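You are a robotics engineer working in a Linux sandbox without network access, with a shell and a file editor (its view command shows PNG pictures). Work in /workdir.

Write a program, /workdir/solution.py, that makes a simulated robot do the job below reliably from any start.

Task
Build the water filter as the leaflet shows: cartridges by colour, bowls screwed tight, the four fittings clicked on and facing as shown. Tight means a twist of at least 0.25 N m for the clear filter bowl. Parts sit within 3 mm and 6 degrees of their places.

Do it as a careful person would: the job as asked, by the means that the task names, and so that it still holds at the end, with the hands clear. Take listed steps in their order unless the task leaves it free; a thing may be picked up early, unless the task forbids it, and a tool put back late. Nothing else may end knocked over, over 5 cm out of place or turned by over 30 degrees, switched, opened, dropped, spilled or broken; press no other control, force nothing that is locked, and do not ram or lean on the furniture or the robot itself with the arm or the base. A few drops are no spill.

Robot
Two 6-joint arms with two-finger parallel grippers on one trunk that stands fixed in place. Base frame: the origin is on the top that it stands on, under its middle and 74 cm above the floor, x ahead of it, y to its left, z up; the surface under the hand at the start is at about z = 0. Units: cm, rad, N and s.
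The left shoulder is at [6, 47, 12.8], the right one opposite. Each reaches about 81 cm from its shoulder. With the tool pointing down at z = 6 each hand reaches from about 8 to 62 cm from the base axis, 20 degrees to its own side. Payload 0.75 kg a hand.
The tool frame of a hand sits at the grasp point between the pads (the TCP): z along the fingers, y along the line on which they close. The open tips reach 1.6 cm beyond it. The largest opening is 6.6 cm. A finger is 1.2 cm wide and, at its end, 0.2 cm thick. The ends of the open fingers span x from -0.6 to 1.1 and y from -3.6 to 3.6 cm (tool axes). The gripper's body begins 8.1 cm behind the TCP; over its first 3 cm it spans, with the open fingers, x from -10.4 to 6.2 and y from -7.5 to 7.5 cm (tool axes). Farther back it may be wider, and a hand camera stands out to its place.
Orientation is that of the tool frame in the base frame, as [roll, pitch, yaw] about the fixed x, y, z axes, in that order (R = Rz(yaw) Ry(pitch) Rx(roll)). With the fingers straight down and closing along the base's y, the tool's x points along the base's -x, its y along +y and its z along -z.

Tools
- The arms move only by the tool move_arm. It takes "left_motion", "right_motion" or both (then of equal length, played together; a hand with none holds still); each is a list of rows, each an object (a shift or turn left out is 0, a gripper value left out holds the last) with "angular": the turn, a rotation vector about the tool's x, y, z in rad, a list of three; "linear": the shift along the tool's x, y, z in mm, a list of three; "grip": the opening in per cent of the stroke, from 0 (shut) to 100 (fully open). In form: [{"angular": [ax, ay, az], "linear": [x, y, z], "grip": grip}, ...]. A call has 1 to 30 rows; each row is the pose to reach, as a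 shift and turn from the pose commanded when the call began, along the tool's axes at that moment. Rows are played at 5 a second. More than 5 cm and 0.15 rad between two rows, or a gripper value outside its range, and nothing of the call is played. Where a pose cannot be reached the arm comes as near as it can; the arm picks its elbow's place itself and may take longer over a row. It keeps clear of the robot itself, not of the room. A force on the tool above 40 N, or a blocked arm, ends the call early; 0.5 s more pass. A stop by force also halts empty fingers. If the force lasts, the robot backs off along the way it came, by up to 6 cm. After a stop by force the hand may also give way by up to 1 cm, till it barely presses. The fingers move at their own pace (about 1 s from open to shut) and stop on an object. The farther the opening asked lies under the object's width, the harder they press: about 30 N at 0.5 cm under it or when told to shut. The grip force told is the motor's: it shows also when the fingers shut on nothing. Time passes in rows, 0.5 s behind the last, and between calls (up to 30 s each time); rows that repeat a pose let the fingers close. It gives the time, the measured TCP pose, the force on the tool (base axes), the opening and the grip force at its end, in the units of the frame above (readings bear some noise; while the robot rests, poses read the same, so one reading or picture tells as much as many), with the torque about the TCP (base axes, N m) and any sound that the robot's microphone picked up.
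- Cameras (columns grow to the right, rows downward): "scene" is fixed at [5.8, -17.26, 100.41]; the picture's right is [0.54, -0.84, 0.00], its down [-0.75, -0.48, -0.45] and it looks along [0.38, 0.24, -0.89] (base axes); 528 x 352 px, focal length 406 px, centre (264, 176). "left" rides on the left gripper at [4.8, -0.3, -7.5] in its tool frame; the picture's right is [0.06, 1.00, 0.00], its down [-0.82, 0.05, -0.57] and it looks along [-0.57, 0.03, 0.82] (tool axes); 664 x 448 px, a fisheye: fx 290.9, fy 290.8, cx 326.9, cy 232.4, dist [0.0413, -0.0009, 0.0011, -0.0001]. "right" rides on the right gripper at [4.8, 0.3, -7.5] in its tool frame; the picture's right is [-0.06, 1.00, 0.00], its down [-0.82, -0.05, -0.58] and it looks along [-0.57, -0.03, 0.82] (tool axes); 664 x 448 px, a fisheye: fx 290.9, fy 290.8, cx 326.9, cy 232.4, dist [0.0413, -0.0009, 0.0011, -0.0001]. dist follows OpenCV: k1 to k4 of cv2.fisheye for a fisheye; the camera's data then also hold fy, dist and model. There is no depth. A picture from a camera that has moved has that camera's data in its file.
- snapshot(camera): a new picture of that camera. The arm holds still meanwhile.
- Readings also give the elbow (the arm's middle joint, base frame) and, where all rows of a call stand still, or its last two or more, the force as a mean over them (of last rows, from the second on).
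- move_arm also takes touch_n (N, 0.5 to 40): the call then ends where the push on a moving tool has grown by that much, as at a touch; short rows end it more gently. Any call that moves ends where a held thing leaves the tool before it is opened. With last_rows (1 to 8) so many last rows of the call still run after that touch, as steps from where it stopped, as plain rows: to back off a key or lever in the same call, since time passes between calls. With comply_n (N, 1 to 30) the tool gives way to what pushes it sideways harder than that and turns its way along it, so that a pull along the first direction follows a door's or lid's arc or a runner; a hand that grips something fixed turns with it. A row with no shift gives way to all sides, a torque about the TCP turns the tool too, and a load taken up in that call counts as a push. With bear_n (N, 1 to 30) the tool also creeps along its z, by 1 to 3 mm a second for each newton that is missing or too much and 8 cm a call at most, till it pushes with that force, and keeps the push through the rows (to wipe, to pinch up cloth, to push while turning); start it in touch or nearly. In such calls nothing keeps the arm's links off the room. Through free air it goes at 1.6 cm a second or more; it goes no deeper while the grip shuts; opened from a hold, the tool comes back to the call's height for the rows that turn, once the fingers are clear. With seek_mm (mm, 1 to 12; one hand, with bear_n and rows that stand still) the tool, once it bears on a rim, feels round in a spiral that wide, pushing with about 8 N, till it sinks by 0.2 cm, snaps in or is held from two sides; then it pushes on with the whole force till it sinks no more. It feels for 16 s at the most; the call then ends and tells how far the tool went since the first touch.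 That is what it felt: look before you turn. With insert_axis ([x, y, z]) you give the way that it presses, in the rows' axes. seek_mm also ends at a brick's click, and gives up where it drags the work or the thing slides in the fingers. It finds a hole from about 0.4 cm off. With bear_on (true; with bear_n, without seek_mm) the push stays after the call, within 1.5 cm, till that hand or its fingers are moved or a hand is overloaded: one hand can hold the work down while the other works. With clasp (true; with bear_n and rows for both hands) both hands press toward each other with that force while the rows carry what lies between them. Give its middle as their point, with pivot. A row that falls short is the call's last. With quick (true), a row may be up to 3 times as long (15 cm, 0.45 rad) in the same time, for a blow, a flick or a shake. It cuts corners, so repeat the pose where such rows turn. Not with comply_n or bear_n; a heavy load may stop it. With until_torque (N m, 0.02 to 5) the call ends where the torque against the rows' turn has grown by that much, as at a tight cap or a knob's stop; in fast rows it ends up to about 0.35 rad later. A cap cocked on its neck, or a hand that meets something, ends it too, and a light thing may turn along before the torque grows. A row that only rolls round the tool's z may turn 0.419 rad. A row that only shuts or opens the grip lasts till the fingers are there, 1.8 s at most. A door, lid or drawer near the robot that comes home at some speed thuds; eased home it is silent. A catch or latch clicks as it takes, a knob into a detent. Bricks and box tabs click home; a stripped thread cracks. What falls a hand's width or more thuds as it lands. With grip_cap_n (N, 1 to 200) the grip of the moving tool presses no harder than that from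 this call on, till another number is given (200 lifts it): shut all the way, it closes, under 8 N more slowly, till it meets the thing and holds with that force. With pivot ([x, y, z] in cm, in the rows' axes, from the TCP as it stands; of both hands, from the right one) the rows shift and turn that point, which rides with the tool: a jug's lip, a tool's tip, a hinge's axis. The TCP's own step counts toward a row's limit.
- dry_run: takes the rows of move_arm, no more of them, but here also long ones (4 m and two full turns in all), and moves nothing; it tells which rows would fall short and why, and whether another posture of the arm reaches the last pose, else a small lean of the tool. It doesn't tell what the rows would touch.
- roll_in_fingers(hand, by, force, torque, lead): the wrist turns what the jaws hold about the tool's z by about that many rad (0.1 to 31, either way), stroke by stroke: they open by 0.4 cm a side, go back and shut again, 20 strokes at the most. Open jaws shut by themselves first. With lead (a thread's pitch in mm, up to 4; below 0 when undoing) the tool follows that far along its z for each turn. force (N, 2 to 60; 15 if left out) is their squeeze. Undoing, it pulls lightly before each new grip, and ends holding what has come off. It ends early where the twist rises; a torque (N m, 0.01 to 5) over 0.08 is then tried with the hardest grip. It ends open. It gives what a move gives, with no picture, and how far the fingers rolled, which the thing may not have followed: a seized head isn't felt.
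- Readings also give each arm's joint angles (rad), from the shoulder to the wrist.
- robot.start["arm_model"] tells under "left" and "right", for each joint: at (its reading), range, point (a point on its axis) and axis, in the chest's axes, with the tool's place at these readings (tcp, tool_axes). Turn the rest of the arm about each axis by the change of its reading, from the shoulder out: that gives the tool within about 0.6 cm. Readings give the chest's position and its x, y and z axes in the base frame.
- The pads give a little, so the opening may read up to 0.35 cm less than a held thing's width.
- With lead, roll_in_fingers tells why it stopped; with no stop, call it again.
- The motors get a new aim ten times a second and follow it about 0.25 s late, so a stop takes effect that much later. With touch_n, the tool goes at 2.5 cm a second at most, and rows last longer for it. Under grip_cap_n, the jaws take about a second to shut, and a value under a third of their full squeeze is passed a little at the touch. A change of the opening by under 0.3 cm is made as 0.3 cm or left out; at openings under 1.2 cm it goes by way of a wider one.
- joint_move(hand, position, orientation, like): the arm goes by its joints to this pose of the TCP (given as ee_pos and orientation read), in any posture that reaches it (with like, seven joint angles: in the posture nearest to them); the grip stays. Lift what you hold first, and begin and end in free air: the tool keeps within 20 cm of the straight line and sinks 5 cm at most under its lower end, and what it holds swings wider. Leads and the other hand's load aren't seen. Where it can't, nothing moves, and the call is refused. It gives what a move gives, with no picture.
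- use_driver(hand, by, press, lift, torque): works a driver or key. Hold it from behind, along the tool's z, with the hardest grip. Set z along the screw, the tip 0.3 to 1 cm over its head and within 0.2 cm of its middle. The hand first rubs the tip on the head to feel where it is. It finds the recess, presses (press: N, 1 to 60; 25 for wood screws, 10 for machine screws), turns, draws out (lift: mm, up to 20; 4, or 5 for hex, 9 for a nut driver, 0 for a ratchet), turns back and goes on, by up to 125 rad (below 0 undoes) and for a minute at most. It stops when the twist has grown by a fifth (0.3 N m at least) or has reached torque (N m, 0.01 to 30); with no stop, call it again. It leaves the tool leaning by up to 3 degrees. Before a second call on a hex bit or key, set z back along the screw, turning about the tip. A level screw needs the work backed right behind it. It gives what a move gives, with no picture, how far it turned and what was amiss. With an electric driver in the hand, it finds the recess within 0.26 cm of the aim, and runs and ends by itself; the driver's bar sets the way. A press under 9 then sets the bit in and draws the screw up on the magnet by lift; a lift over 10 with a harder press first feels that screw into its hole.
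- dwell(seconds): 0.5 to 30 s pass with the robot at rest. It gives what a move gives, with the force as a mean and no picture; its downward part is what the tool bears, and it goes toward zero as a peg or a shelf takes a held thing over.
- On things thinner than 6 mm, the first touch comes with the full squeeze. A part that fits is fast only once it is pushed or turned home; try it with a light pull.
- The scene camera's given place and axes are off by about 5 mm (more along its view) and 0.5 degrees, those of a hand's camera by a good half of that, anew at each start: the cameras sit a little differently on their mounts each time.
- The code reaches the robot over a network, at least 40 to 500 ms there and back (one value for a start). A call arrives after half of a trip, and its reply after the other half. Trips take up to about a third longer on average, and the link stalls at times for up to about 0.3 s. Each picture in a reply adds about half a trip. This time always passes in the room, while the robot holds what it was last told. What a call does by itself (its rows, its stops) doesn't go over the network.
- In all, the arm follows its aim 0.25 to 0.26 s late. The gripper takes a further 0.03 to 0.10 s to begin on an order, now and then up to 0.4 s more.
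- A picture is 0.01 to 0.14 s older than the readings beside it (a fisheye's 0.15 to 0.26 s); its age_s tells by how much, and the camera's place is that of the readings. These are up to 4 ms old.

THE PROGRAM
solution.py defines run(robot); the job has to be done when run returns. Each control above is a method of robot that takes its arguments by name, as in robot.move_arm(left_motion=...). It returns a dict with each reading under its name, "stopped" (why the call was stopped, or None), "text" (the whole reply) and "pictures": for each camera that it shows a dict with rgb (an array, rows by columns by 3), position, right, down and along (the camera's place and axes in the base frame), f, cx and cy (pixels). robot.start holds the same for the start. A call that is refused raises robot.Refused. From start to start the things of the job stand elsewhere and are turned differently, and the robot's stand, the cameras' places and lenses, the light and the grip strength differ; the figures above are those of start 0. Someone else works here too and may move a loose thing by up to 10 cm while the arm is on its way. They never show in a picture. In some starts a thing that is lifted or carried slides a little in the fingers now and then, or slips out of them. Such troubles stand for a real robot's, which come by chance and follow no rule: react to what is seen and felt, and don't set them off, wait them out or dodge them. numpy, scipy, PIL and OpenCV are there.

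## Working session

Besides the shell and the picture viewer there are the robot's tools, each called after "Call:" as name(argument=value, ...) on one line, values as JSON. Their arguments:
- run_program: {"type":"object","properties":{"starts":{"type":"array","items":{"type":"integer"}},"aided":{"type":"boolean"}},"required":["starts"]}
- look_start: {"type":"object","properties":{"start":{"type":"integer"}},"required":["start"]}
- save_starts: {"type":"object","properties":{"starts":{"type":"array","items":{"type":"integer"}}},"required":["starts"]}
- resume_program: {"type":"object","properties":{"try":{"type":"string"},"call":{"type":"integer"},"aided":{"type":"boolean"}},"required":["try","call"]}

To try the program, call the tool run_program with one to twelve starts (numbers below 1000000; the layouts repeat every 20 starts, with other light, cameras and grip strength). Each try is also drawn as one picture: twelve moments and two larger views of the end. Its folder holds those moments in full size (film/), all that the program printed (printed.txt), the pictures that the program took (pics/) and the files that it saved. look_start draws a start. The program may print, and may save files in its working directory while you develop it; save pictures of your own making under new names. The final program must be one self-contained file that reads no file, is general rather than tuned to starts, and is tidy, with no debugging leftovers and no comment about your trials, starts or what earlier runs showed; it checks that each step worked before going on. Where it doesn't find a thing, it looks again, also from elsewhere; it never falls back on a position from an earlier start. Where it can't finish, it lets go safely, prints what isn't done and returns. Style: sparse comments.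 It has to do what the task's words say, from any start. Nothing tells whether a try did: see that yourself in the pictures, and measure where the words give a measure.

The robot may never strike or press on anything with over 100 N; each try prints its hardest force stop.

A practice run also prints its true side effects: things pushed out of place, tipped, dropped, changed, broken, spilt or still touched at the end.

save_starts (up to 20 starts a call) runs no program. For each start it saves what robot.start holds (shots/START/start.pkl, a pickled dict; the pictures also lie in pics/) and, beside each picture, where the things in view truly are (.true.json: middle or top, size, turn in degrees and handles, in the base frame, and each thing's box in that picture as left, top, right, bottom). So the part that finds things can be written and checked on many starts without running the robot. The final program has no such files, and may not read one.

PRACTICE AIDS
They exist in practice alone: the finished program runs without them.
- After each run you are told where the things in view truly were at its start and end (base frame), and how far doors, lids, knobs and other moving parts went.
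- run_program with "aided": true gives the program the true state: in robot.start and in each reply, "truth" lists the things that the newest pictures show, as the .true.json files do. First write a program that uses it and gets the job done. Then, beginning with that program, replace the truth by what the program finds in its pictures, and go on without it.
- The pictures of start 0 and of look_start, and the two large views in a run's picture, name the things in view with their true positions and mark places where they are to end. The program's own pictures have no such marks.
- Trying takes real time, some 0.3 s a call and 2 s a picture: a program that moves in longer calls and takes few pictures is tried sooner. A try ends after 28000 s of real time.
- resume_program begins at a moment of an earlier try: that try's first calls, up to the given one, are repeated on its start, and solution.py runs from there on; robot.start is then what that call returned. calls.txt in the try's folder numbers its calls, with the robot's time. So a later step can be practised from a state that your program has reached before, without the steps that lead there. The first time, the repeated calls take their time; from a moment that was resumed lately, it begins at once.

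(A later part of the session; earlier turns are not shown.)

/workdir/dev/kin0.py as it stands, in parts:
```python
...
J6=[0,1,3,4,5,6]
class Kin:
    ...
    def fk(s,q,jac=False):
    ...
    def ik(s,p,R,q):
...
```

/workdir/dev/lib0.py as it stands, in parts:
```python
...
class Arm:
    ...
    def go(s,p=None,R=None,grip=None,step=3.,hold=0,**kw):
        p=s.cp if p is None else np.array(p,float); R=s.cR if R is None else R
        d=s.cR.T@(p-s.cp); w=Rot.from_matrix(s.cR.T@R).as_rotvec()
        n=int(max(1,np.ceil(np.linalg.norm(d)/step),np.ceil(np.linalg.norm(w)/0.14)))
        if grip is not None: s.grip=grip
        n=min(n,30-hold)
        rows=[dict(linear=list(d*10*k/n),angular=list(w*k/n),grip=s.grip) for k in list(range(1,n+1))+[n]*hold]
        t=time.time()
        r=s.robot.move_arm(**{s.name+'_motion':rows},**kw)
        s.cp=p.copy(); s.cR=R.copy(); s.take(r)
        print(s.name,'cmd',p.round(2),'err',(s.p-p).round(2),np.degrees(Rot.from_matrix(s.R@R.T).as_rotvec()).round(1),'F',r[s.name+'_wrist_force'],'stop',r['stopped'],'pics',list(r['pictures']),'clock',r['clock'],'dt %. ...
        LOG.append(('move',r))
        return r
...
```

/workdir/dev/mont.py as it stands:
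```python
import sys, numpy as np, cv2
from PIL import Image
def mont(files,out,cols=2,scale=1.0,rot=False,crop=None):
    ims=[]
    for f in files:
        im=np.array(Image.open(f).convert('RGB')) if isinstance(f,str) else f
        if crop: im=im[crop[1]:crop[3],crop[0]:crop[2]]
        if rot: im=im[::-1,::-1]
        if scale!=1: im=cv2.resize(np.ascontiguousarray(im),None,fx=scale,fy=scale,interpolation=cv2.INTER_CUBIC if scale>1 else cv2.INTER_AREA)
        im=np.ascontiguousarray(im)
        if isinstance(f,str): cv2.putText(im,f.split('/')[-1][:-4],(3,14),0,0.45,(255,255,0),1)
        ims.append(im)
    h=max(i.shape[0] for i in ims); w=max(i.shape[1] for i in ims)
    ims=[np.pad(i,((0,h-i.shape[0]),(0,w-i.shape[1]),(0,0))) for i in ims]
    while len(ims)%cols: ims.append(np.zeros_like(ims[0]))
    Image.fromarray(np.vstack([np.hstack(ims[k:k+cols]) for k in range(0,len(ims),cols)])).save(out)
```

```bash
cd /workdir; cat runs/004_start0/printed.txt | head -20; python3 - <<'E'
import sys; sys.path.insert(0,'dev')
from mont import *
from kin0 import *
st,L=pickle.load(open('runs/004_start0/log.pkl','rb'))
S=[l for l in L if l[0]=='snap']
ims=[]
for i,l in enumerate(S):
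    c,p=list(l[2]['pictures'].items())[0]
    im=np.ascontiguousarray(p['rgb'][::-1,::-1]); cv2.putText(im,f'{i} {c} {l[1]}',(3,20),0,0.7,(255,255,0),2); ims.append(im)
print([(i,l[1]) for i,l in enumerate(S)])
mont(ims[0:12],'v/a.png',3,0.8)
mont(ims[13:24],'v/b.png',3,0.9)
mont(ims[36:],'v/c.png',3,0.8)
np.set_printoptions(precision=3,suppress=True,linewidth=160)
k=Kin(st,'left')
rows=[]
for l in L:
    if l[0]=='snap' or l[1]!='left': continue
    r=l[2]; q=np.array(r['left_joint angles'])[J6]
    p,R,J=k.fk(q,True); qc,e=k.ik(l[3],l[4],q)
    J=J.copy(); J[:3]/=100
    tau=J.T@np.r_[r['left_wrist_force'],r['left_torque']]
    rows.append(np.r_[q,qc,tau,l[0]=='id',p-r['left_ee_pos']])
rows=np.array(rows); print('fk err',np.abs(rows[:,-3:]).max(0),rows[:,-3:].std(0))
d=rows[:,:6]-rows[:,6:12]; tau=rows[:,12:18]
for j in range(6):
    A=np.c_[d[:,j],np.ones(len(d))]; c=np.linalg.lstsq(A,tau[:,j],rcond=None)[0]
    print(j,'dq range',np.percentile(d[:,j],[0,5,50,95,100]),'tau',np.percentile(tau[:,j],[0,5,50,95,100]),'fit',c,'res',(A@c-tau[:,j]).std())
I=np.where(rows[:,18]>0)[0]
for i in I[:28]: print('dcmd',np.round(1000*(rows[i,6:12]-rows[i-1,6:12])),'dq',np.round(1000*(rows[i,:6]-rows[i-1,:6])),'err',np.round(1000*d[i]),tau[i].round(2))
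E
```

```text
[(0, 'base'), (1, 'base'), (2, 'base'), (3, 'base'), (4, 'base'), (5, 'base'), (6, 'base'), (7, 'base'), (8, 'base'), (9, 'base'), (10, 'base'), (11, 'base'), (12, 'base'), (13, 'plug'), (14, 'plug'), (15, 'ring'), (16, 'ring'), (17, 'ring'), (18, 'cart'), (19, 'cart'), (20, 'elbow'), (21, 'elbow'), (22, 'elbow'), (23, 'gauge'), (24, 'finger'), (25, 'finger'), (26, 'finger'), (27, 'finger'), (28, 'finger'), (29, 'base'), (30, 'base'), (31, 'base'), (32, 'base'), (33, 'base'), (34, 'base'), (35, 'base'), (36, 'gauge'), (37, 'gauge'), (38, 'lever'), (39, 'lever'), (40, 'lever'), (41, 'spout'), (42, 'spout'), (43, 'spout'), (44, 'spout'), (45, 'bowl'), (46, 'bowl'), (47, 'other'), (48, 'other'), (49, 'other')]
fk err [0.076 0.079 0.108] [0.027 0.024 0.038]
0 dq range [-0.006 -0.003  0.001  0.007  0.01 ] tau [-1.36  -0.461  0.005  0.696  1.32 ] fit [23.23  -0.026] res 0.3778056738827161
1 dq range [-0.017 -0.015  0.008  0.037  0.074] tau [-2.667 -2.092  0.45   2.576  3.048] fit [8.11  0.303] res 1.4210989102493983
2 dq range [-0.149 -0.019 -0.     0.015  0.023] tau [-4.654 -4.124  0.323  4.068  4.51 ] fit [67.334  0.245] res 2.614087908119907
3 dq range [-0.028 -0.015 -0.004  0.001  0.004] tau [-0.696 -0.312 -0.016  0.285  0.448] fit [ 2.379 -0.016] res 0.17920548116205118
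4 dq range [-0.011 -0.008  0.002  0.014  0.076] tau [-3.992 -3.248 -0.249  2.785  3.817] fit [-31.668   0.108] res 1.81547643377066
5 dq range [-0.014 -0.005  0.002  0.013  0.028] tau [-0.089 -0.058 -0.005  0.055  0.097] fit [ 0.126 -0.003] res 0.03689699744290681
dcmd [ 1.  0. -4. -1.  3.  2.] dq [  0.   6. -10.   0.   4.   0.] err [-1. -3. -3.  1.  2. -4.] [-0.19  1.53  4.24 -0.02  3.    0.  ]
dcmd [-14.  -7.  22.   3. -26. -13.] dq [ -7.   3.  16.  -2. -21.  -2.] err [  5.   7. -10.  -4.   7.   7.] [ 0.36 -2.06 -2.81  0.18 -1.35 -0.03]
dcmd [  40.  -69.  158.    1. -107.   33.] dq [  34.  -47.  167.    2. -112.   26.] err [-0. 29. -0. -3.  2. -0.] [ 0.05 -0.96 -4.31  0.09 -3.01 -0.02]
dcmd [ -7.   7. -21.  -4.  16.  -5.] dq [-4. -2. -7.  0.  5. -3.] err [ 3. 20. 14.  1. -8.  2.] [0.39 2.53 1.92 0.19 0.19 0.  ]
dcmd [-11.  11. -16.   2.  -3.  -9.] dq [ -9.  -1. -21.   0.   6.  -9.] err [ 4.  8.  9. -1.  1.  2.] [0.48 1.77 2.54 0.29 1.31 0.04]
dcmd [18. -6.  7. -4. 10. 25.] dq [13.  1.  0. -3.  3. 21.] err [-0. 15.  2.  0. -7. -2.] [-0.25 -0.76 -2.68 -0.03 -2.14 -0.01]
dcmd [ -1.   6. -22.  -6.  17.   4.] dq [  0.  -1. -17.  -4.  21.   5.] err [ 1.  8.  7.  2. -2. -1.] [-0.34  1.34  1.88 -0.04  0.81 -0.03]
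dcmd [-21.  16. -36.  11.  25.  -6.] dq [-16.   0. -28.   2.  23.   0.] err [ 5. -8. 14. -7. -5.  5.] [-0.17  1.56  3.59 -0.14  2.21  0.01]
dcmd [-51.  -1. -13.  17.  -3. -39.] dq [-51.  -2.  -9.  15.   0. -35.] err [ 5. -9. 18. -9. -1.  9.] [-0.21  1.3   3.28 -0.16  2.26  0.03]
dcmd [11. -7.  9. -4. -3. 10.] dq [ 4.  0. -2.  0.  2.  4.] err [-2. -2.  8. -4.  4.  3.] [-0.43  1.22  2.49 -0.26  1.53 -0.04]
dcmd [ 13.  11. -42.   4.  29.  11.] dq [ 14.   2. -33.   2.  22.   3.] err [ -1. -11.  16.  -7.  -4.  -5.] [-0.33  1.68  4.06 -0.3   2.64 -0.07]
dcmd [-50. -21.  21.  33. -30. -38.] dq [-42.  -2.   2.  28. -21. -24.] err [  7.   8.  -3. -12.   5.   9.] [ 0.03 -0.42 -0.14 -0.07  0.31 -0.02]
dcmd [ 9.  2. -5.  1. -2. 12.] dq [ 2.  0.  0.  4. -1.  4.] err [-1.  6.  2. -8.  7.  1.] [-0.21  1.62  3.11 -0.17  2.12 -0.  ]
dcmd [ -4. -30.  57.   3. -31. -14.] dq [  0.   0.  42.   5. -28. -11.] err [  3.  36. -13.  -6.  10.   4.] [ 0.   -1.33 -4.65 -0.   -3.3  -0.  ]
dcmd [ 32. -47.  63. -34. -11.  67.] dq [ 29. -40.  57. -30. -11.  65.] err [  0.  43. -19.  -2.  10.   2.] [ 0.06 -0.68 -4.37  0.13 -3.25 -0.  ]
dcmd [  2.   5.   4.   2. -10.   5.] dq [  2.  -2.   7.   0. -14.   1.] err [  0.  36. -16.  -4.   6.  -2.] [-0.14 -0.55 -3.72 -0.03 -2.73 -0.02]
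dcmd [  3.  18.  -4.  10. -20.  10.] dq [  2.   0.   0.   5. -16.  11.] err [ -1.  17. -12.  -9.  10.  -1.] [-0.04  0.11 -1.   -0.1  -0.72 -0.05]
dcmd [ 18.  11. -43.   4.   2.  31.] dq [ 17.   0. -41.   6.   0.  29.] err [ -2.   7. -10.  -6.   7.  -3.] [-0.36  1.85  3.96 -0.29  2.35 -0.05]
dcmd [  4.  -9.  25.  -1. -16.   4.] dq [ 4.  0. 12.  0. -7.  4.] err [ -2.  16. -23.  -6.  17.  -3.] [-0.41 -1.33 -2.53 -0.17 -1.34 -0.03]
dcmd [ -2.  26. -57.   0.  40.   9.] dq [  1.   7. -35.   0.  27.   9.] err [ 1. -3. -2. -6.  4. -3.] [-0.13  1.46  4.12 -0.18  2.74 -0.02]
dcmd [-32. -22.  45.  23. -43. -51.] dq [-27.   0.  50.  21. -49. -40.] err [ 5. 19.  4. -8. -2.  8.] [-0.38 -0.54 -3.54 -0.13 -2.61 -0.01]
dcmd [  7. -10.  26.  -1. -21.   6.] dq [  1.  -2.  16.   0. -11.   0.] err [-0. 27. -7. -7.  8.  2.] [-0.34 -0.55 -3.64 -0.14 -2.66 -0.06]
dcmd [-8.  1.  3.  2. 10.  2.] dq [-5.  0.  7.  3. -1.  1.] err [ 3. 26. -3. -6. -2.  1.] [-0.08  0.05 -3.61 -0.04 -3.24 -0.05]
dcmd [ 23. -85. 128.  -3. -34.  29.] dq [ 16. -78. 121.   0. -23.  21.] err [ -5.  33. -10.  -3.   8.  -8.] [-0.39 -0.58 -3.95 -0.14 -2.69 -0.03]
dcmd [  0.  24. -23.  -2.  -3.   3.] dq [  3.   0. -11.   0. -11.  12.] err [-2.  9.  2. -1.  0.  1.] [-0.22  1.62  2.9  -0.14  1.4  -0.04]
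dcmd [ 0.  0. -0. -0.  0.  0.] dq [ 2.  0. -2.  0.  0.  0.] err [ 0.  9.  0. -1.  0.  1.] [ 0.07  0.63  1.32  0.05  0.7  -0.  ]
dcmd [-0.  0. -0.  0.  0. -0.] dq [ 0.  0. -1. -2.  0.  0.] err [ 0.  9. -1. -3.  0.  1.] [0.09 0.45 0.76 0.11 0.32 0.05]
dcmd [0. 0. 0. 0. 0. 0.] dq [0. 0. 0. 0. 0. 0.] err [ 0.  9. -1. -3.  0.  1.] [0.22 0.07 0.29 0.14 0.16 0.03]
```

View /workdir/v/b.png

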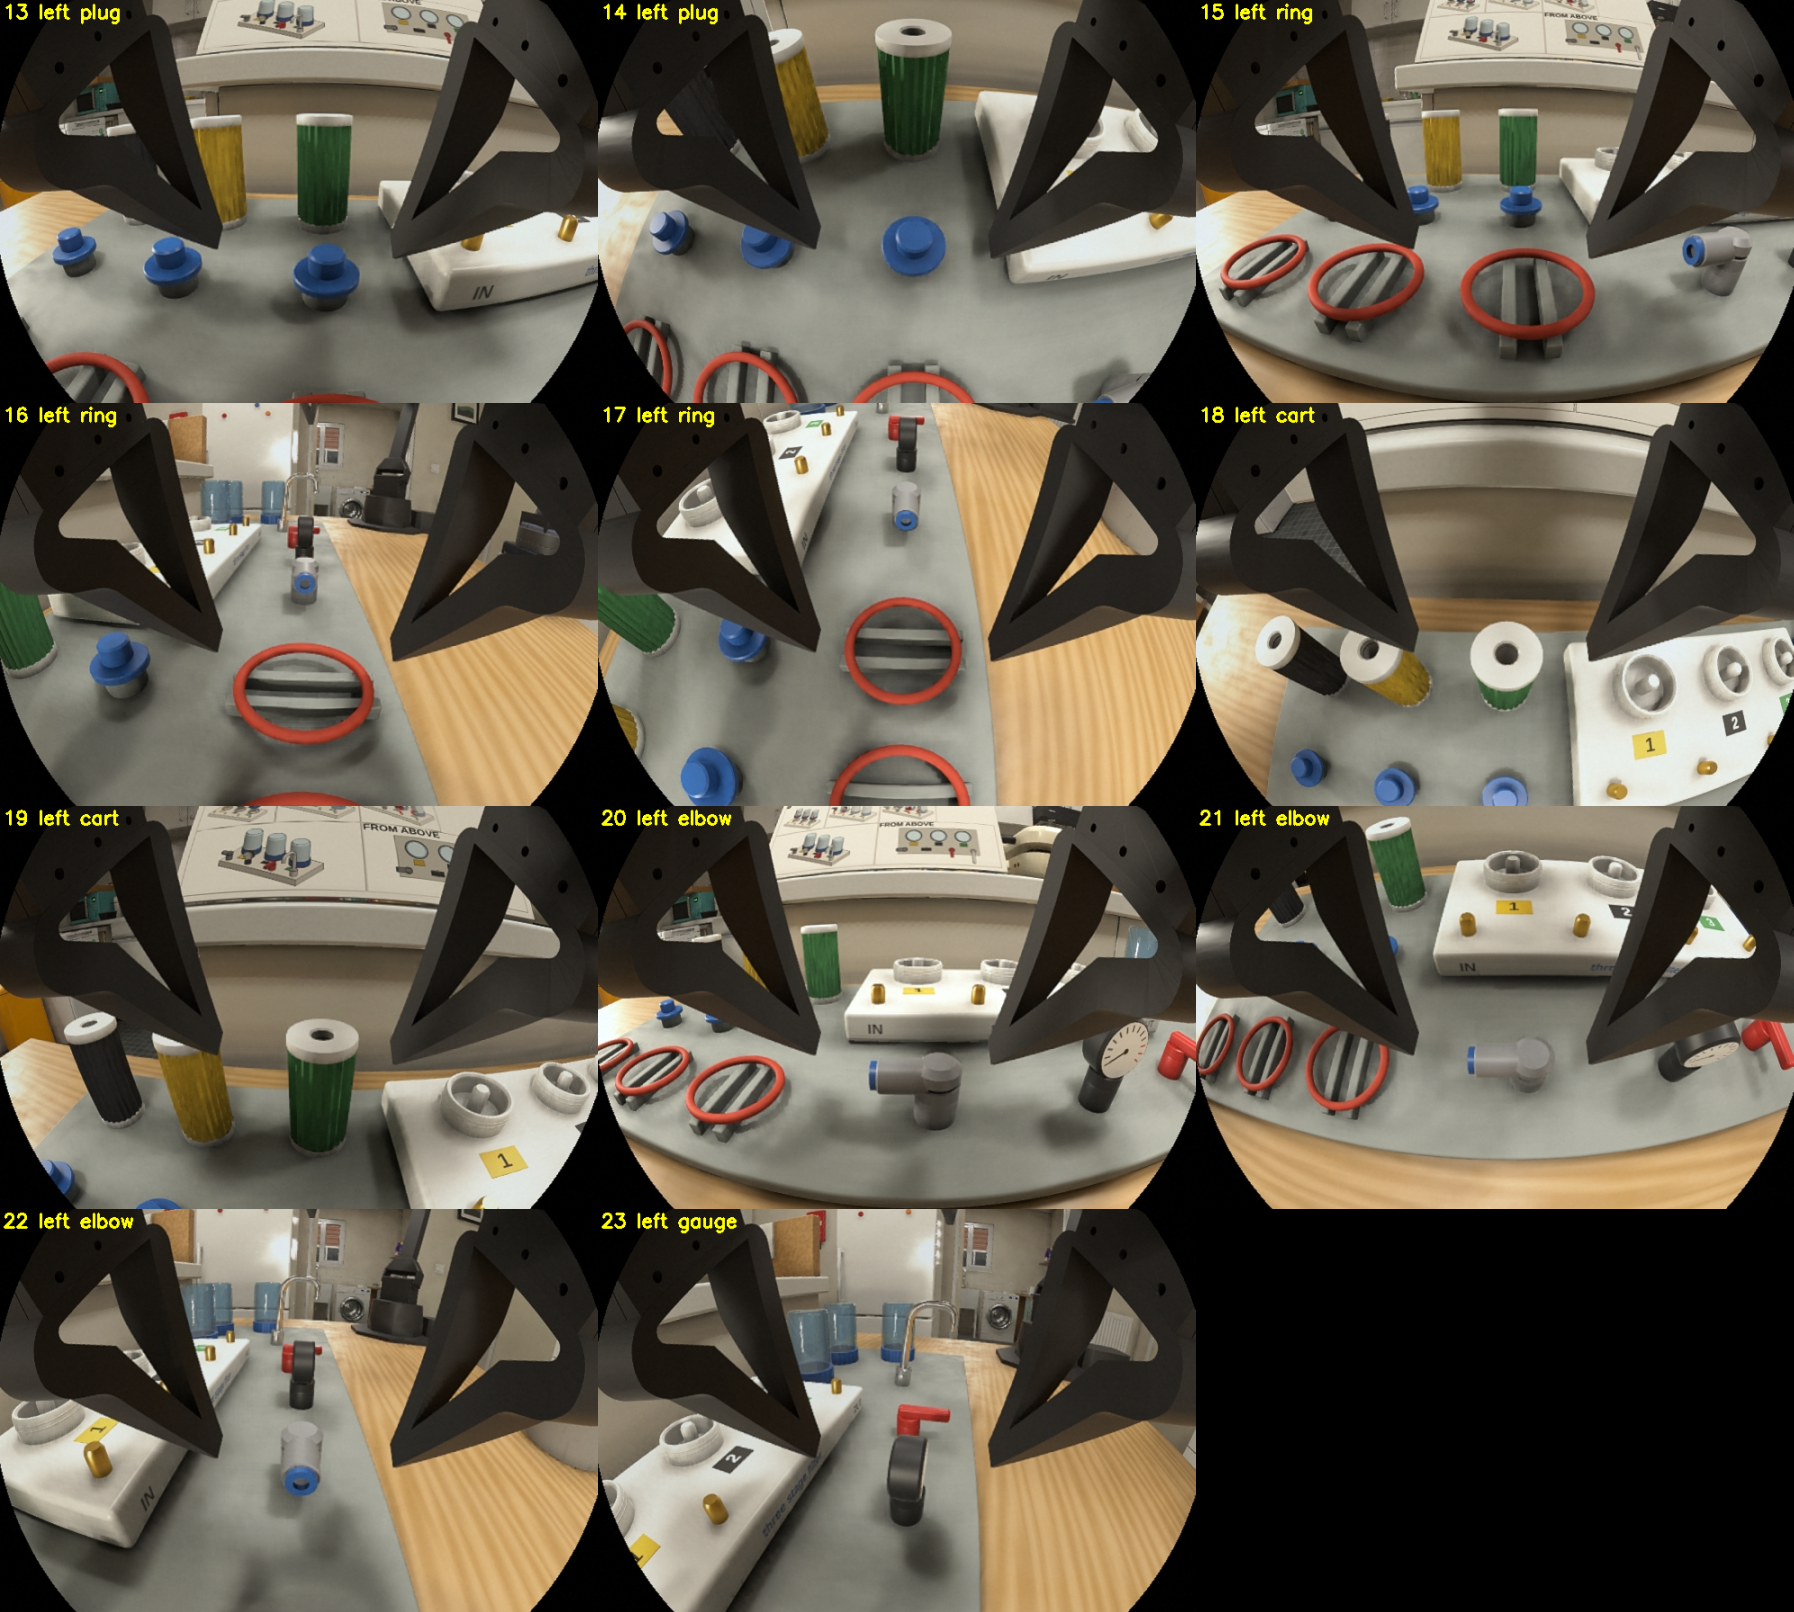

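View /workdir/v/c.png

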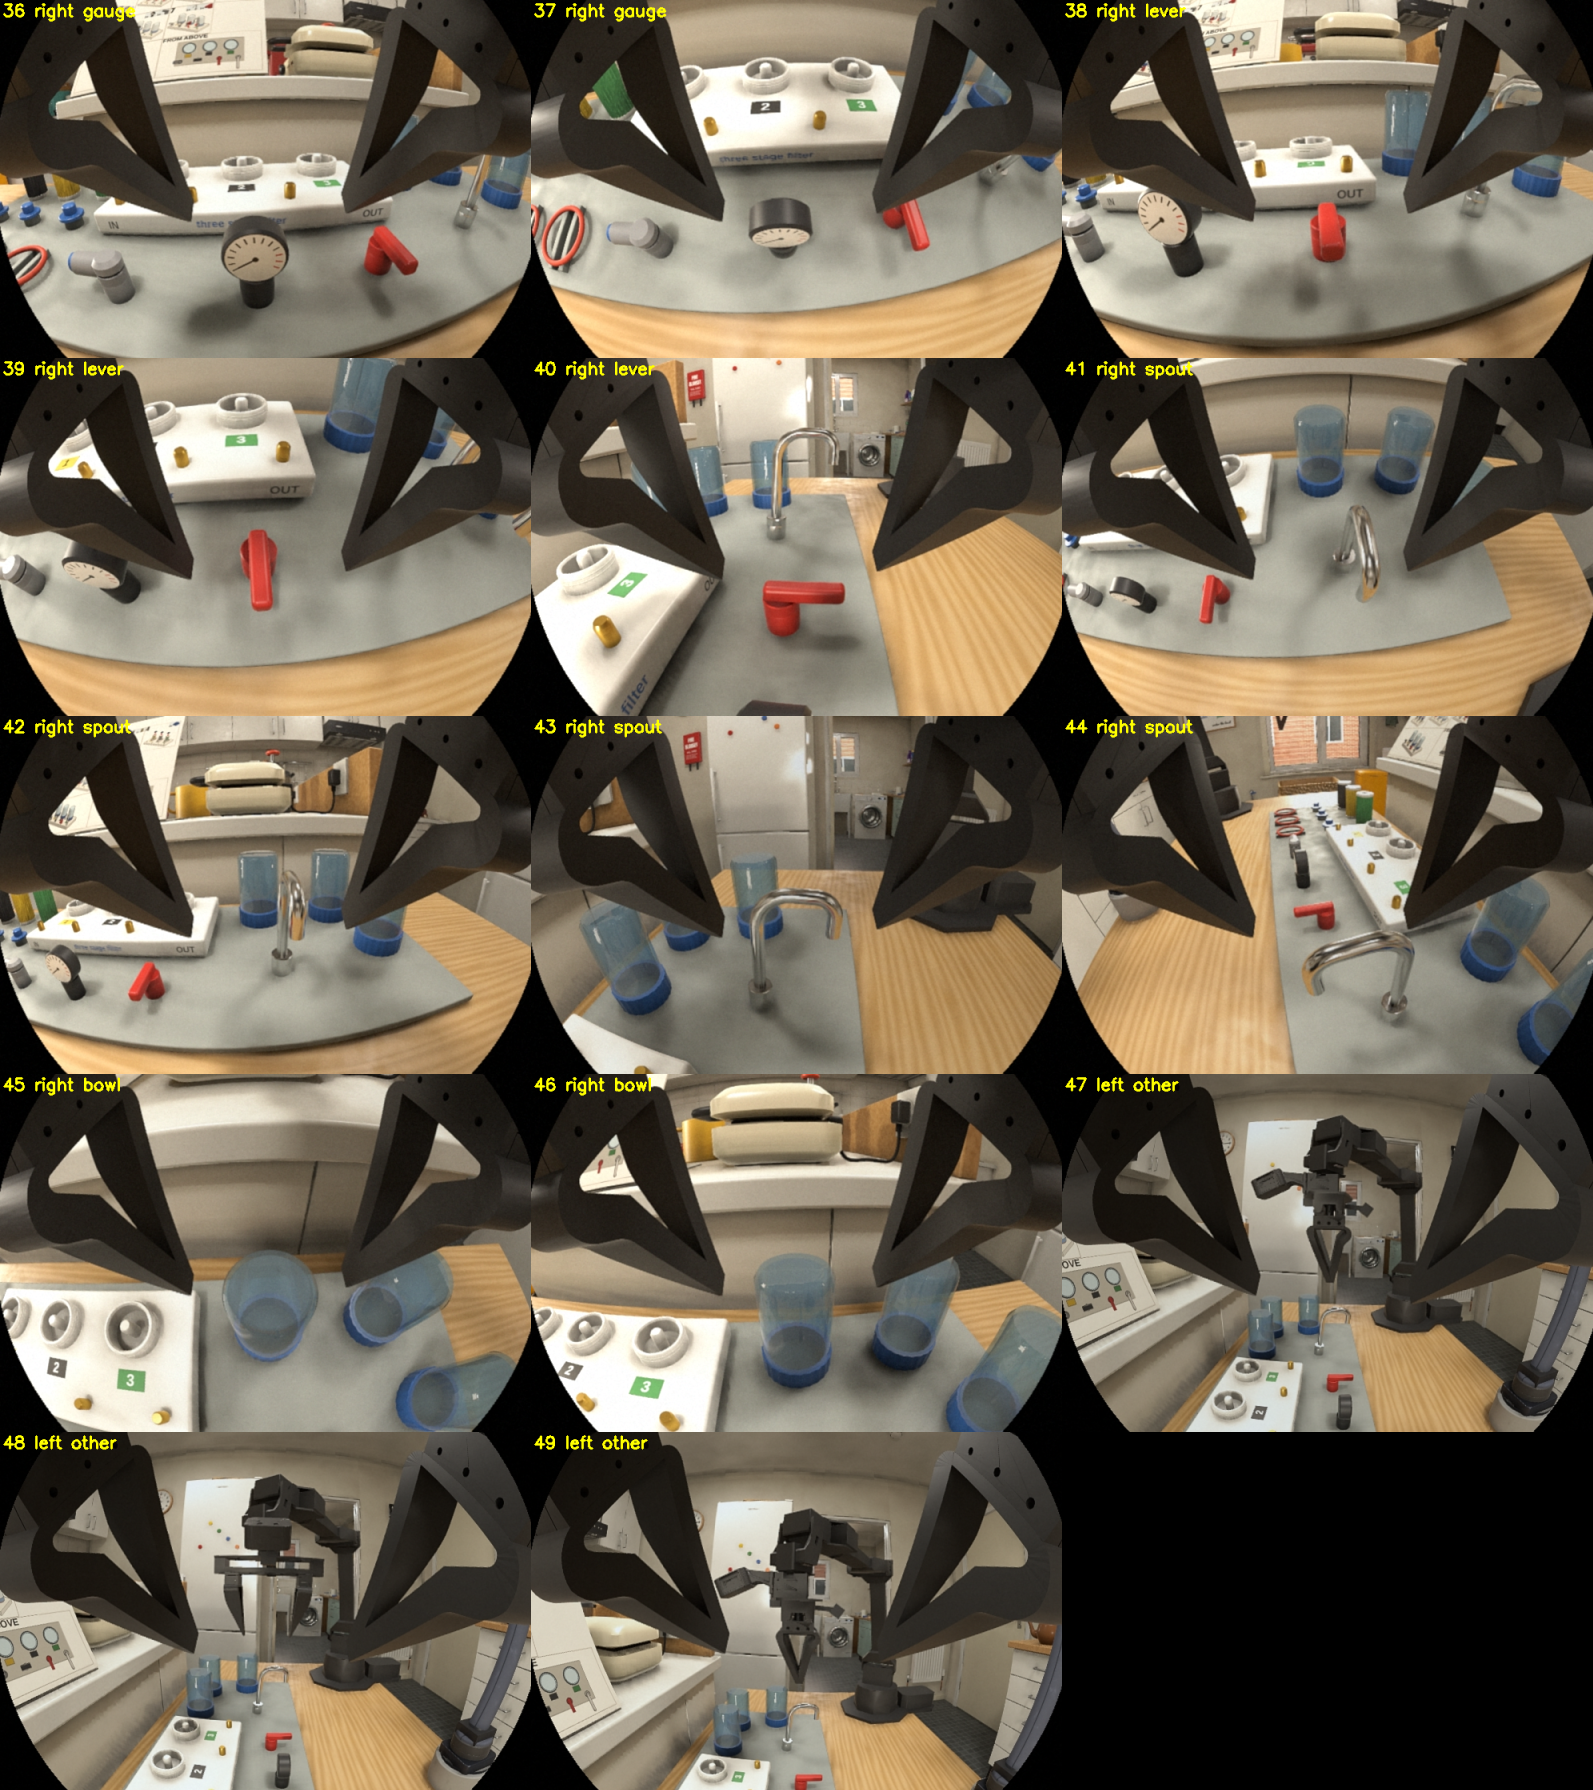

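```bash
cd /workdir; python3 - <<'E'
import sys; sys.path.insert(0,'dev')
from kin0 import *
st,L=pickle.load(open('runs/004_start0/log.pkl','rb'))
np.set_printoptions(precision=3,suppress=True,linewidth=180)
k=Kin(st,'left')
prev=None;n=0
for l in L:
    if l[0]=='snap' or l[1]!='left': continue
    r=l[2]; q=np.array(r['left_joint angles'])[J6]
    p=np.array(r['left_ee_pos']);R=Rot.from_euler('xyz',r['left_orientation']).as_matrix()
    q,_=k.ik(p,R,q)
    _,_,J=k.fk(q,True); qc,e=k.ik(l[3],l[4],q)
    J=J.copy(); J[:3]/=100
    tau=J.T@np.r_[r['left_wrist_force'],r['left_torque']]
    if l[0]=='id':
        n+=1
        if n>28 and (n<42 or n>52): print(n,'dcmd',np.round(1000*(qc-prev[1])).astype(int),'dq',np.round(1000*(q-prev[0])).astype(int),'err',np.round(1000*(q-qc)).astype(int),tau.round(1),(p-l[3]).round(2))
    prev=(q,qc)
print(r['text'])
E
```

```text
29 dcmd [-1 -2  8  6 -7 -8] dq [  0   2  -2   4 -10  -8] err [  1  -9   2 -15  11  12] [-0.  -2.7 -1.7 -0.1 -0.3 -0.1] [0.02 0.27 0.4 ]
30 dcmd [ -6   0  22  26 -35 -18] dq [ -4   1  16  32 -32 -22] err [  3  -8  -4 -10  13   9] [ 0.6 -2.2 -1.9  0.1 -0.6 -0. ] [-0.12  0.07  0.51]
31 dcmd [  3 -14 -41  24  56 -34] dq [  0  -1 -17  19  40 -31] err [  0   5  20 -14  -3  11] [ 0.1  2.5  3.3 -0.1  1.6 -0.1] [ 0.01  0.38 -1.13]
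32 dcmd [ -8   3  -2   8   1 -10] dq [ -1   0  -9   8   4 -10] err [  6   2  12 -15   0  11] [ 0.2  1.7  3.2 -0.1  1.9 -0. ] [-0.28  0.08 -0.66]
33 dcmd [  1  11   9 -16 -22  -2] dq [ -1   3  -2 -15 -13  -1] err [  4  -6   2 -13   8  11] [ 0.1 -0.2  1.4  0.1  1.4  0. ] [-0.16  0.1   0.21]
34 dcmd [ 18  25 -59 -34  24  44] dq [ 16  25 -50 -33  17  39] err [  2  -6  10 -12   1   6] [-0.5  0.8  3.2 -0.1  2.4  0. ] [-0.07  0.2  -0.04]
35 dcmd [ -3 -20  42   4 -26 -12] dq [ -2   0  32  12 -22 -18] err [ 3 14  0 -4  5  0] [ 0.2 -1.6 -3.2  0.  -1.9 -0. ] [-0.16 -0.04 -1.01]
36 dcmd [ -5  12 -14  -8   8 -12] dq [ -6   1  -2 -11   0  -5] err [ 3  4 11 -7 -2  6] [0.4 1.9 3.7 0.2 2.3 0.1] [-0.16  0.09 -0.72]
37 dcmd [  11  -49  125  -48 -104   41] dq [  7 -16 106 -48 -92  34] err [-1 36 -7 -7  9 -1] [-0.2  0.2 -3.4  0.  -2.4  0. ] [ 0.1   0.07 -2.21]
38 dcmd [-1  4 -8 -3  0  5] dq [  2  -2   2 -12  -2  18] err [  2  30   3 -16   7  11] [-0.3  2.4  0.2  0.  -0.4  0.1] [-0.06  0.17 -2.23]
39 dcmd [ -9 -26  53  -1 -24  -5] dq [ -9 -21  42  12 -21 -17] err [ 2 35 -8 -3 11 -2] [ 0.2  0.5 -3.4 -0.  -2.4 -0. ] [-0.09 -0.05 -2.07]
40 dcmd [  8  56 -95  -5  89 -44] dq [  5  16 -78 -11  71 -34] err [-1 -5 10 -9 -7  9] [-0.9  1.4  4.1 -0.   2.5  0.1] [0.09 0.17 0.02]
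41 dcmd [ 1 -3 -3  0 11  0] dq [ 0  0 -8  5 21 -8] err [-1 -3  4 -4  3  1] [ 0.1  1.1  3.7 -0.   2.3 -0. ] [ 0.03  0.18 -0.04]
53 dcmd [  8  -8  -3 -21  11  23] dq [ 12  -7   1 -43  11  50] err [  0  38  -2 -15   6  11] [ 0.1  2.1 -0.4  0.  -0.5  0. ] [ 0.07  0.21 -2.49]
54 dcmd [0 0 0 0 0 0] dq [ 1 -1 -3 -1  3  1] err [  1  38  -5 -15   9  13] [-0.2  2.4  0.   0.  -0.4  0. ] [ 0.05  0.15 -2.35]
55 dcmd [0 0 0 0 0 0] dq [ 0 -3  2 -1 -1 -1] err [  0  34  -3 -16   8  12] [-0.1  1.3 -1.1 -0.  -0.9 -0. ] [ 0.05  0.18 -2.22]
56 dcmd [0 0 0 0 0 0] dq [ 1 -2  0 -1  0  1] err [  1  32  -3 -17   8  13] [-0.1  2.6  0.   0.  -0.4  0. ] [ 0.01  0.15 -2.09]
57 dcmd [-13  -4   1   9  -5 -15] dq [-14  -4   2   8   5  -7] err [ 1 15 -4 -5 -2  5] [ 0.2 -0.4 -3.   0.1 -1.6  0. ] [ 0.16 -0.1  -0.33]
58 dcmd [11  5 -5 -4  1  9] dq [ 6 -1  2  0  0  5] err [-4 10  3 -1 -4  1] [-0.   0.2 -1.2 -0.1 -0.8 -0. ] [ 0.09  0.08 -0.35]
59 dcmd [  5  37 -73 -15  28   3] dq [  8  19 -66 -15  23  -1] err [-1 -8 10 -1 -9 -3] [-0.4  0.7  3.  -0.2  1.3 -0. ] [-0.05  0.12 -0.04]
60 dcmd [  2 -18  24  -1 -10   4] dq [ 1 -1  8 -1  1  2] err [-2  9 -6  0  3 -5] [ 0.  -0.2 -2.1  0.1 -1.2  0. ] [ 0.15 -0.05 -0.1 ]
61 dcmd [-10   0   0   3  -3 -13] dq [-2  0  4  0 -4 -2] err [ 5  9 -3 -3  2  6] [ 0.2 -0.1 -2.4  0.1 -1.2  0. ] [-0.03 -0.12 -0.18]
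62 dcmd [ 23  30 -48   8  19  14] dq [ 21   8 -32  11   9  15] err [  3 -13  14   0  -9   7] [-0.1  0.9  3.2 -0.   1.3 -0. ] [-0.23  0.12  0.01]
63 dcmd [ -2 -13  18   1 -10  -2] dq [0 0 0 0 0 0] err [ 6  0 -4 -2  1  9] [-0.  -0.5 -1.3  0.  -0.6  0. ] [-0.05 -0.15  0.11]
64 dcmd [-25  -5  18   8 -22 -27] dq [-23  -1  24   3 -25 -23] err [ 8  5  2 -7 -2 13] [ 0.7 -0.4 -2.8  0.4 -1.3 -0. ] [-0.09 -0.07 -0.2 ]
65 dcmd [-31  44  12 -35 -34 -38] dq [-39  27  13 -25 -35 -50] err [  0 -13   2   4  -4   1] [ 0.4 -1.1 -1.1  0.3  0.2  0. ] [-0.06 -0.05  0.34]
66 dcmd [ 5 -9  7  1  5  7] dq [ 4 -1  7 -1  1  3] err [-1 -4  3  2 -8 -3] [-0.2 -0.6 -2.2 -0.1 -1.1  0. ] [ 0.04 -0.06  0.05]
67 dcmd [  5 -54  39  -2   8  -2] dq [  6 -38  31  -3  16   3] err [ 0 11 -5  1 -1  2] [-0.5 -0.2 -2.7 -0.3 -1.9  0. ] [ 0.1  -0.14 -0.2 ]
68 dcmd [26 32 -8 -7 -7 20] dq [28  5  0 -4 -6 19] err [  3 -16   4   4   0   1] [-0.1 -0.5  0.4  0.   0.8  0. ] [-0.19 -0.01  0.36]
69 dcmd [-5 -9  9  4  1 -4] dq [ 0 -1  4  0 -3  0] err [ 7 -8 -1  0 -3  4] [ 0.2 -0.8 -1.8  0.2 -0.5  0.1] [-0.09 -0.21  0.27]
70 dcmd [-10 -19  29   3 -24 -10] dq [ -8   0  24   0 -14  -7] err [ 9 11 -5 -3  6  7] [ 0.1 -0.3 -2.7 -0.1 -1.3 -0. ] [-0.11 -0.17 -0.17]
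71 dcmd [ 43 -13  41  -8 -49  55] dq [ 34 -11  37  -6 -50  46] err [-1 14 -9 -1  5 -2] [-0.1 -0.2 -2.5  0.  -1.2  0. ] [ 0.14 -0.1  -0.14]
72 dcmd [ -4  -1 -12   3  12  -5] dq [ 1 -2  0 -1  3  2] err [ 4 12  3 -5 -4  5] [-0.2  1.3  0.8 -0.  -0.5  0. ] [-0.03 -0.01 -0.44]
73 dcmd [ -3  18 -35  -5  17   3] dq [  0   1 -33  -2  19   6] err [ 7 -5  5 -2 -2  8] [-0.1  0.8  2.4  0.1  0.8  0. ] [-0.2  -0.04 -0.  ]
74 dcmd [  9 -74 115 -34 -41  47] dq [  7 -60 105 -36 -33  45] err [ 5 10 -5 -4  5  6] [-0.2 -0.2 -2.9 -0.2 -1.4 -0. ] [ 0.01 -0.07 -0.12]
75 dcmd [  7   5 -21  -3  18  -3] dq [ 8  0 -5 -3  8  4] err [ 6  5 11 -4 -4 13] [-0.4  1.3  1.1 -0.1 -0.4  0. ] [-0.23  0.12 -0.44]
76 dcmd [  8   6 -12   3  17   4] dq [  5  -1 -11   2  15   0] err [ 4 -2 12 -5 -6  9] [ 0.1  0.8  1.7  0.   0.2 -0.1] [-0.17  0.16 -0.27]
77 dcmd [-19 -60   5  40  76 -43] dq [-14 -48  -2  39  79 -40] err [ 8 10  5 -5 -3 12] [ 0.6  1.1  0.7  0.4 -0.7 -0. ] [-0.13 -0.04 -0.38]
78 dcmd [  0  17 -23   7   7  -5] dq [ -8   0 -21   9   7 -11] err [ 0 -7  6 -2 -3  5] [ 0.3  0.7  2.7  0.2  0.9 -0.1] [-0.06  0.12  0.01]
79 dcmd [ -7  21 -17 -15  -5   9] dq [ -3  17 -19 -13   3   7] err [  4 -11   4   0   4   3] [0.  0.3 2.5 0.2 1.4 0. ] [-0.22  0.1   0.17]
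80 dcmd [ 18  36 -61  -1  53  57] dq [ 11  34 -59   1  46  50] err [ -4 -13   6   2  -3  -4] [-0.3  0.6  2.6 -0.1  1.   0. ] [-0.03  0.15  0.18]
81 dcmd [-11  10  -2   1  -7 -11] dq [-3  7 -1  0  1 -1] err [  4 -16   8   1   4   6] [0.1 0.3 2.4 0.2 1.6 0. ] [-0.31  0.16  0.24]
82 dcmd [0 0 0 0 0 0] dq [ 0  0 -1  0 -1  0] err [  4 -17   6   1   3   6] [0.2 0.1 1.6 0.3 1.1 0. ] [-0.26  0.12  0.28]
83 dcmd [0 0 0 0 0 0] dq [-2  1 -2  1  0 -2] err [  2 -16   4   2   2   4] [0.2 0.1 1.6 0.3 1.1 0. ] [-0.2   0.08  0.32]
84 dcmd [0 0 0 0 0 0] dq [ 0  1 -1  0  0  0] err [  2 -15   3   2   3   4] [ 0.  -0.   1.2  0.1  0.9  0. ] [-0.17  0.06  0.33]
clock: 405.2
left_ee_pos: [29.91, 10.15, 30.13]
left_orientation: [3.124, 0.955, 1.564]
left_wrist_force: [-6.4, 4.7, -4.7]
left_torque: [0.01, -0.22, 0.2]
left_opening: 6.55
left_gripper_force: 0.1
left_joint angles: [0.714, -0.15, 0.0, 1.777, 0.84, 0.96, -1.157]
left_elbow: [7.1, 46.11, 43.39]
right_ee_pos: [29.85, -12.03, 22.21]
right_orientation: [3.136, 0.003, -3.135]
right_wrist_force: [-4.4, -3.9, -2.1]
right_torque: [0.21, -0.22, -0.01]
right_opening: 1.98
right_gripper_force: 0.1
right_joint angles: [0.972, 0.216, 0.0, 1.309, 0.0, 1.611, 0.965]
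right_elbow: [12.92, -36.87, 40.81]
left joints allow a turn about the tool's z of: [1.745, -4.189]
chest position: [0.0, -0.01, 12.82]
chest axes: [[1.0, 0.0, 0.0], [0.0, 1.0, 0.0], [0.0, 0.0, 1.0]]
```

```bash
cd /workdir; cat > dev/data.py <<'E'
import sys; sys.path.insert(0,'/workdir/dev')
import pickle, numpy as np, cv2
from mont import *
np.set_printoptions(precision=3,suppress=True,linewidth=170)
def snaps(run):
    st,L=pickle.load(open(f'/workdir/runs/{run}/log.pkl','rb'))
    out=[]
    for l in L:
        if l[0]=='snap':
            c,p=list(l[2]['pictures'].items())[0]; out.append((c,l[1],p,l[3]))
    return st,out
E
python3 - <<'E'
import sys; sys.path.insert(0,'dev')
from data import *
st,S=snaps('004_start0')
def cr(i,x0,y0,x1,y1,s): return cv2.resize(np.ascontiguousarray(S[i][2]['rgb'][::-1,::-1][y0:y1,x0:x1]),None,fx=s,fy=s,interpolation=cv2.INTER_CUBIC)
mont([cr(2,132,130,532,448,2.2),cr(12,132,130,532,448,2.2),cr(7,132,130,532,448,2.2),cr(8,132,130,532,448,2.2)],'v/a.png',2)
E
```

```text
(no output)
```

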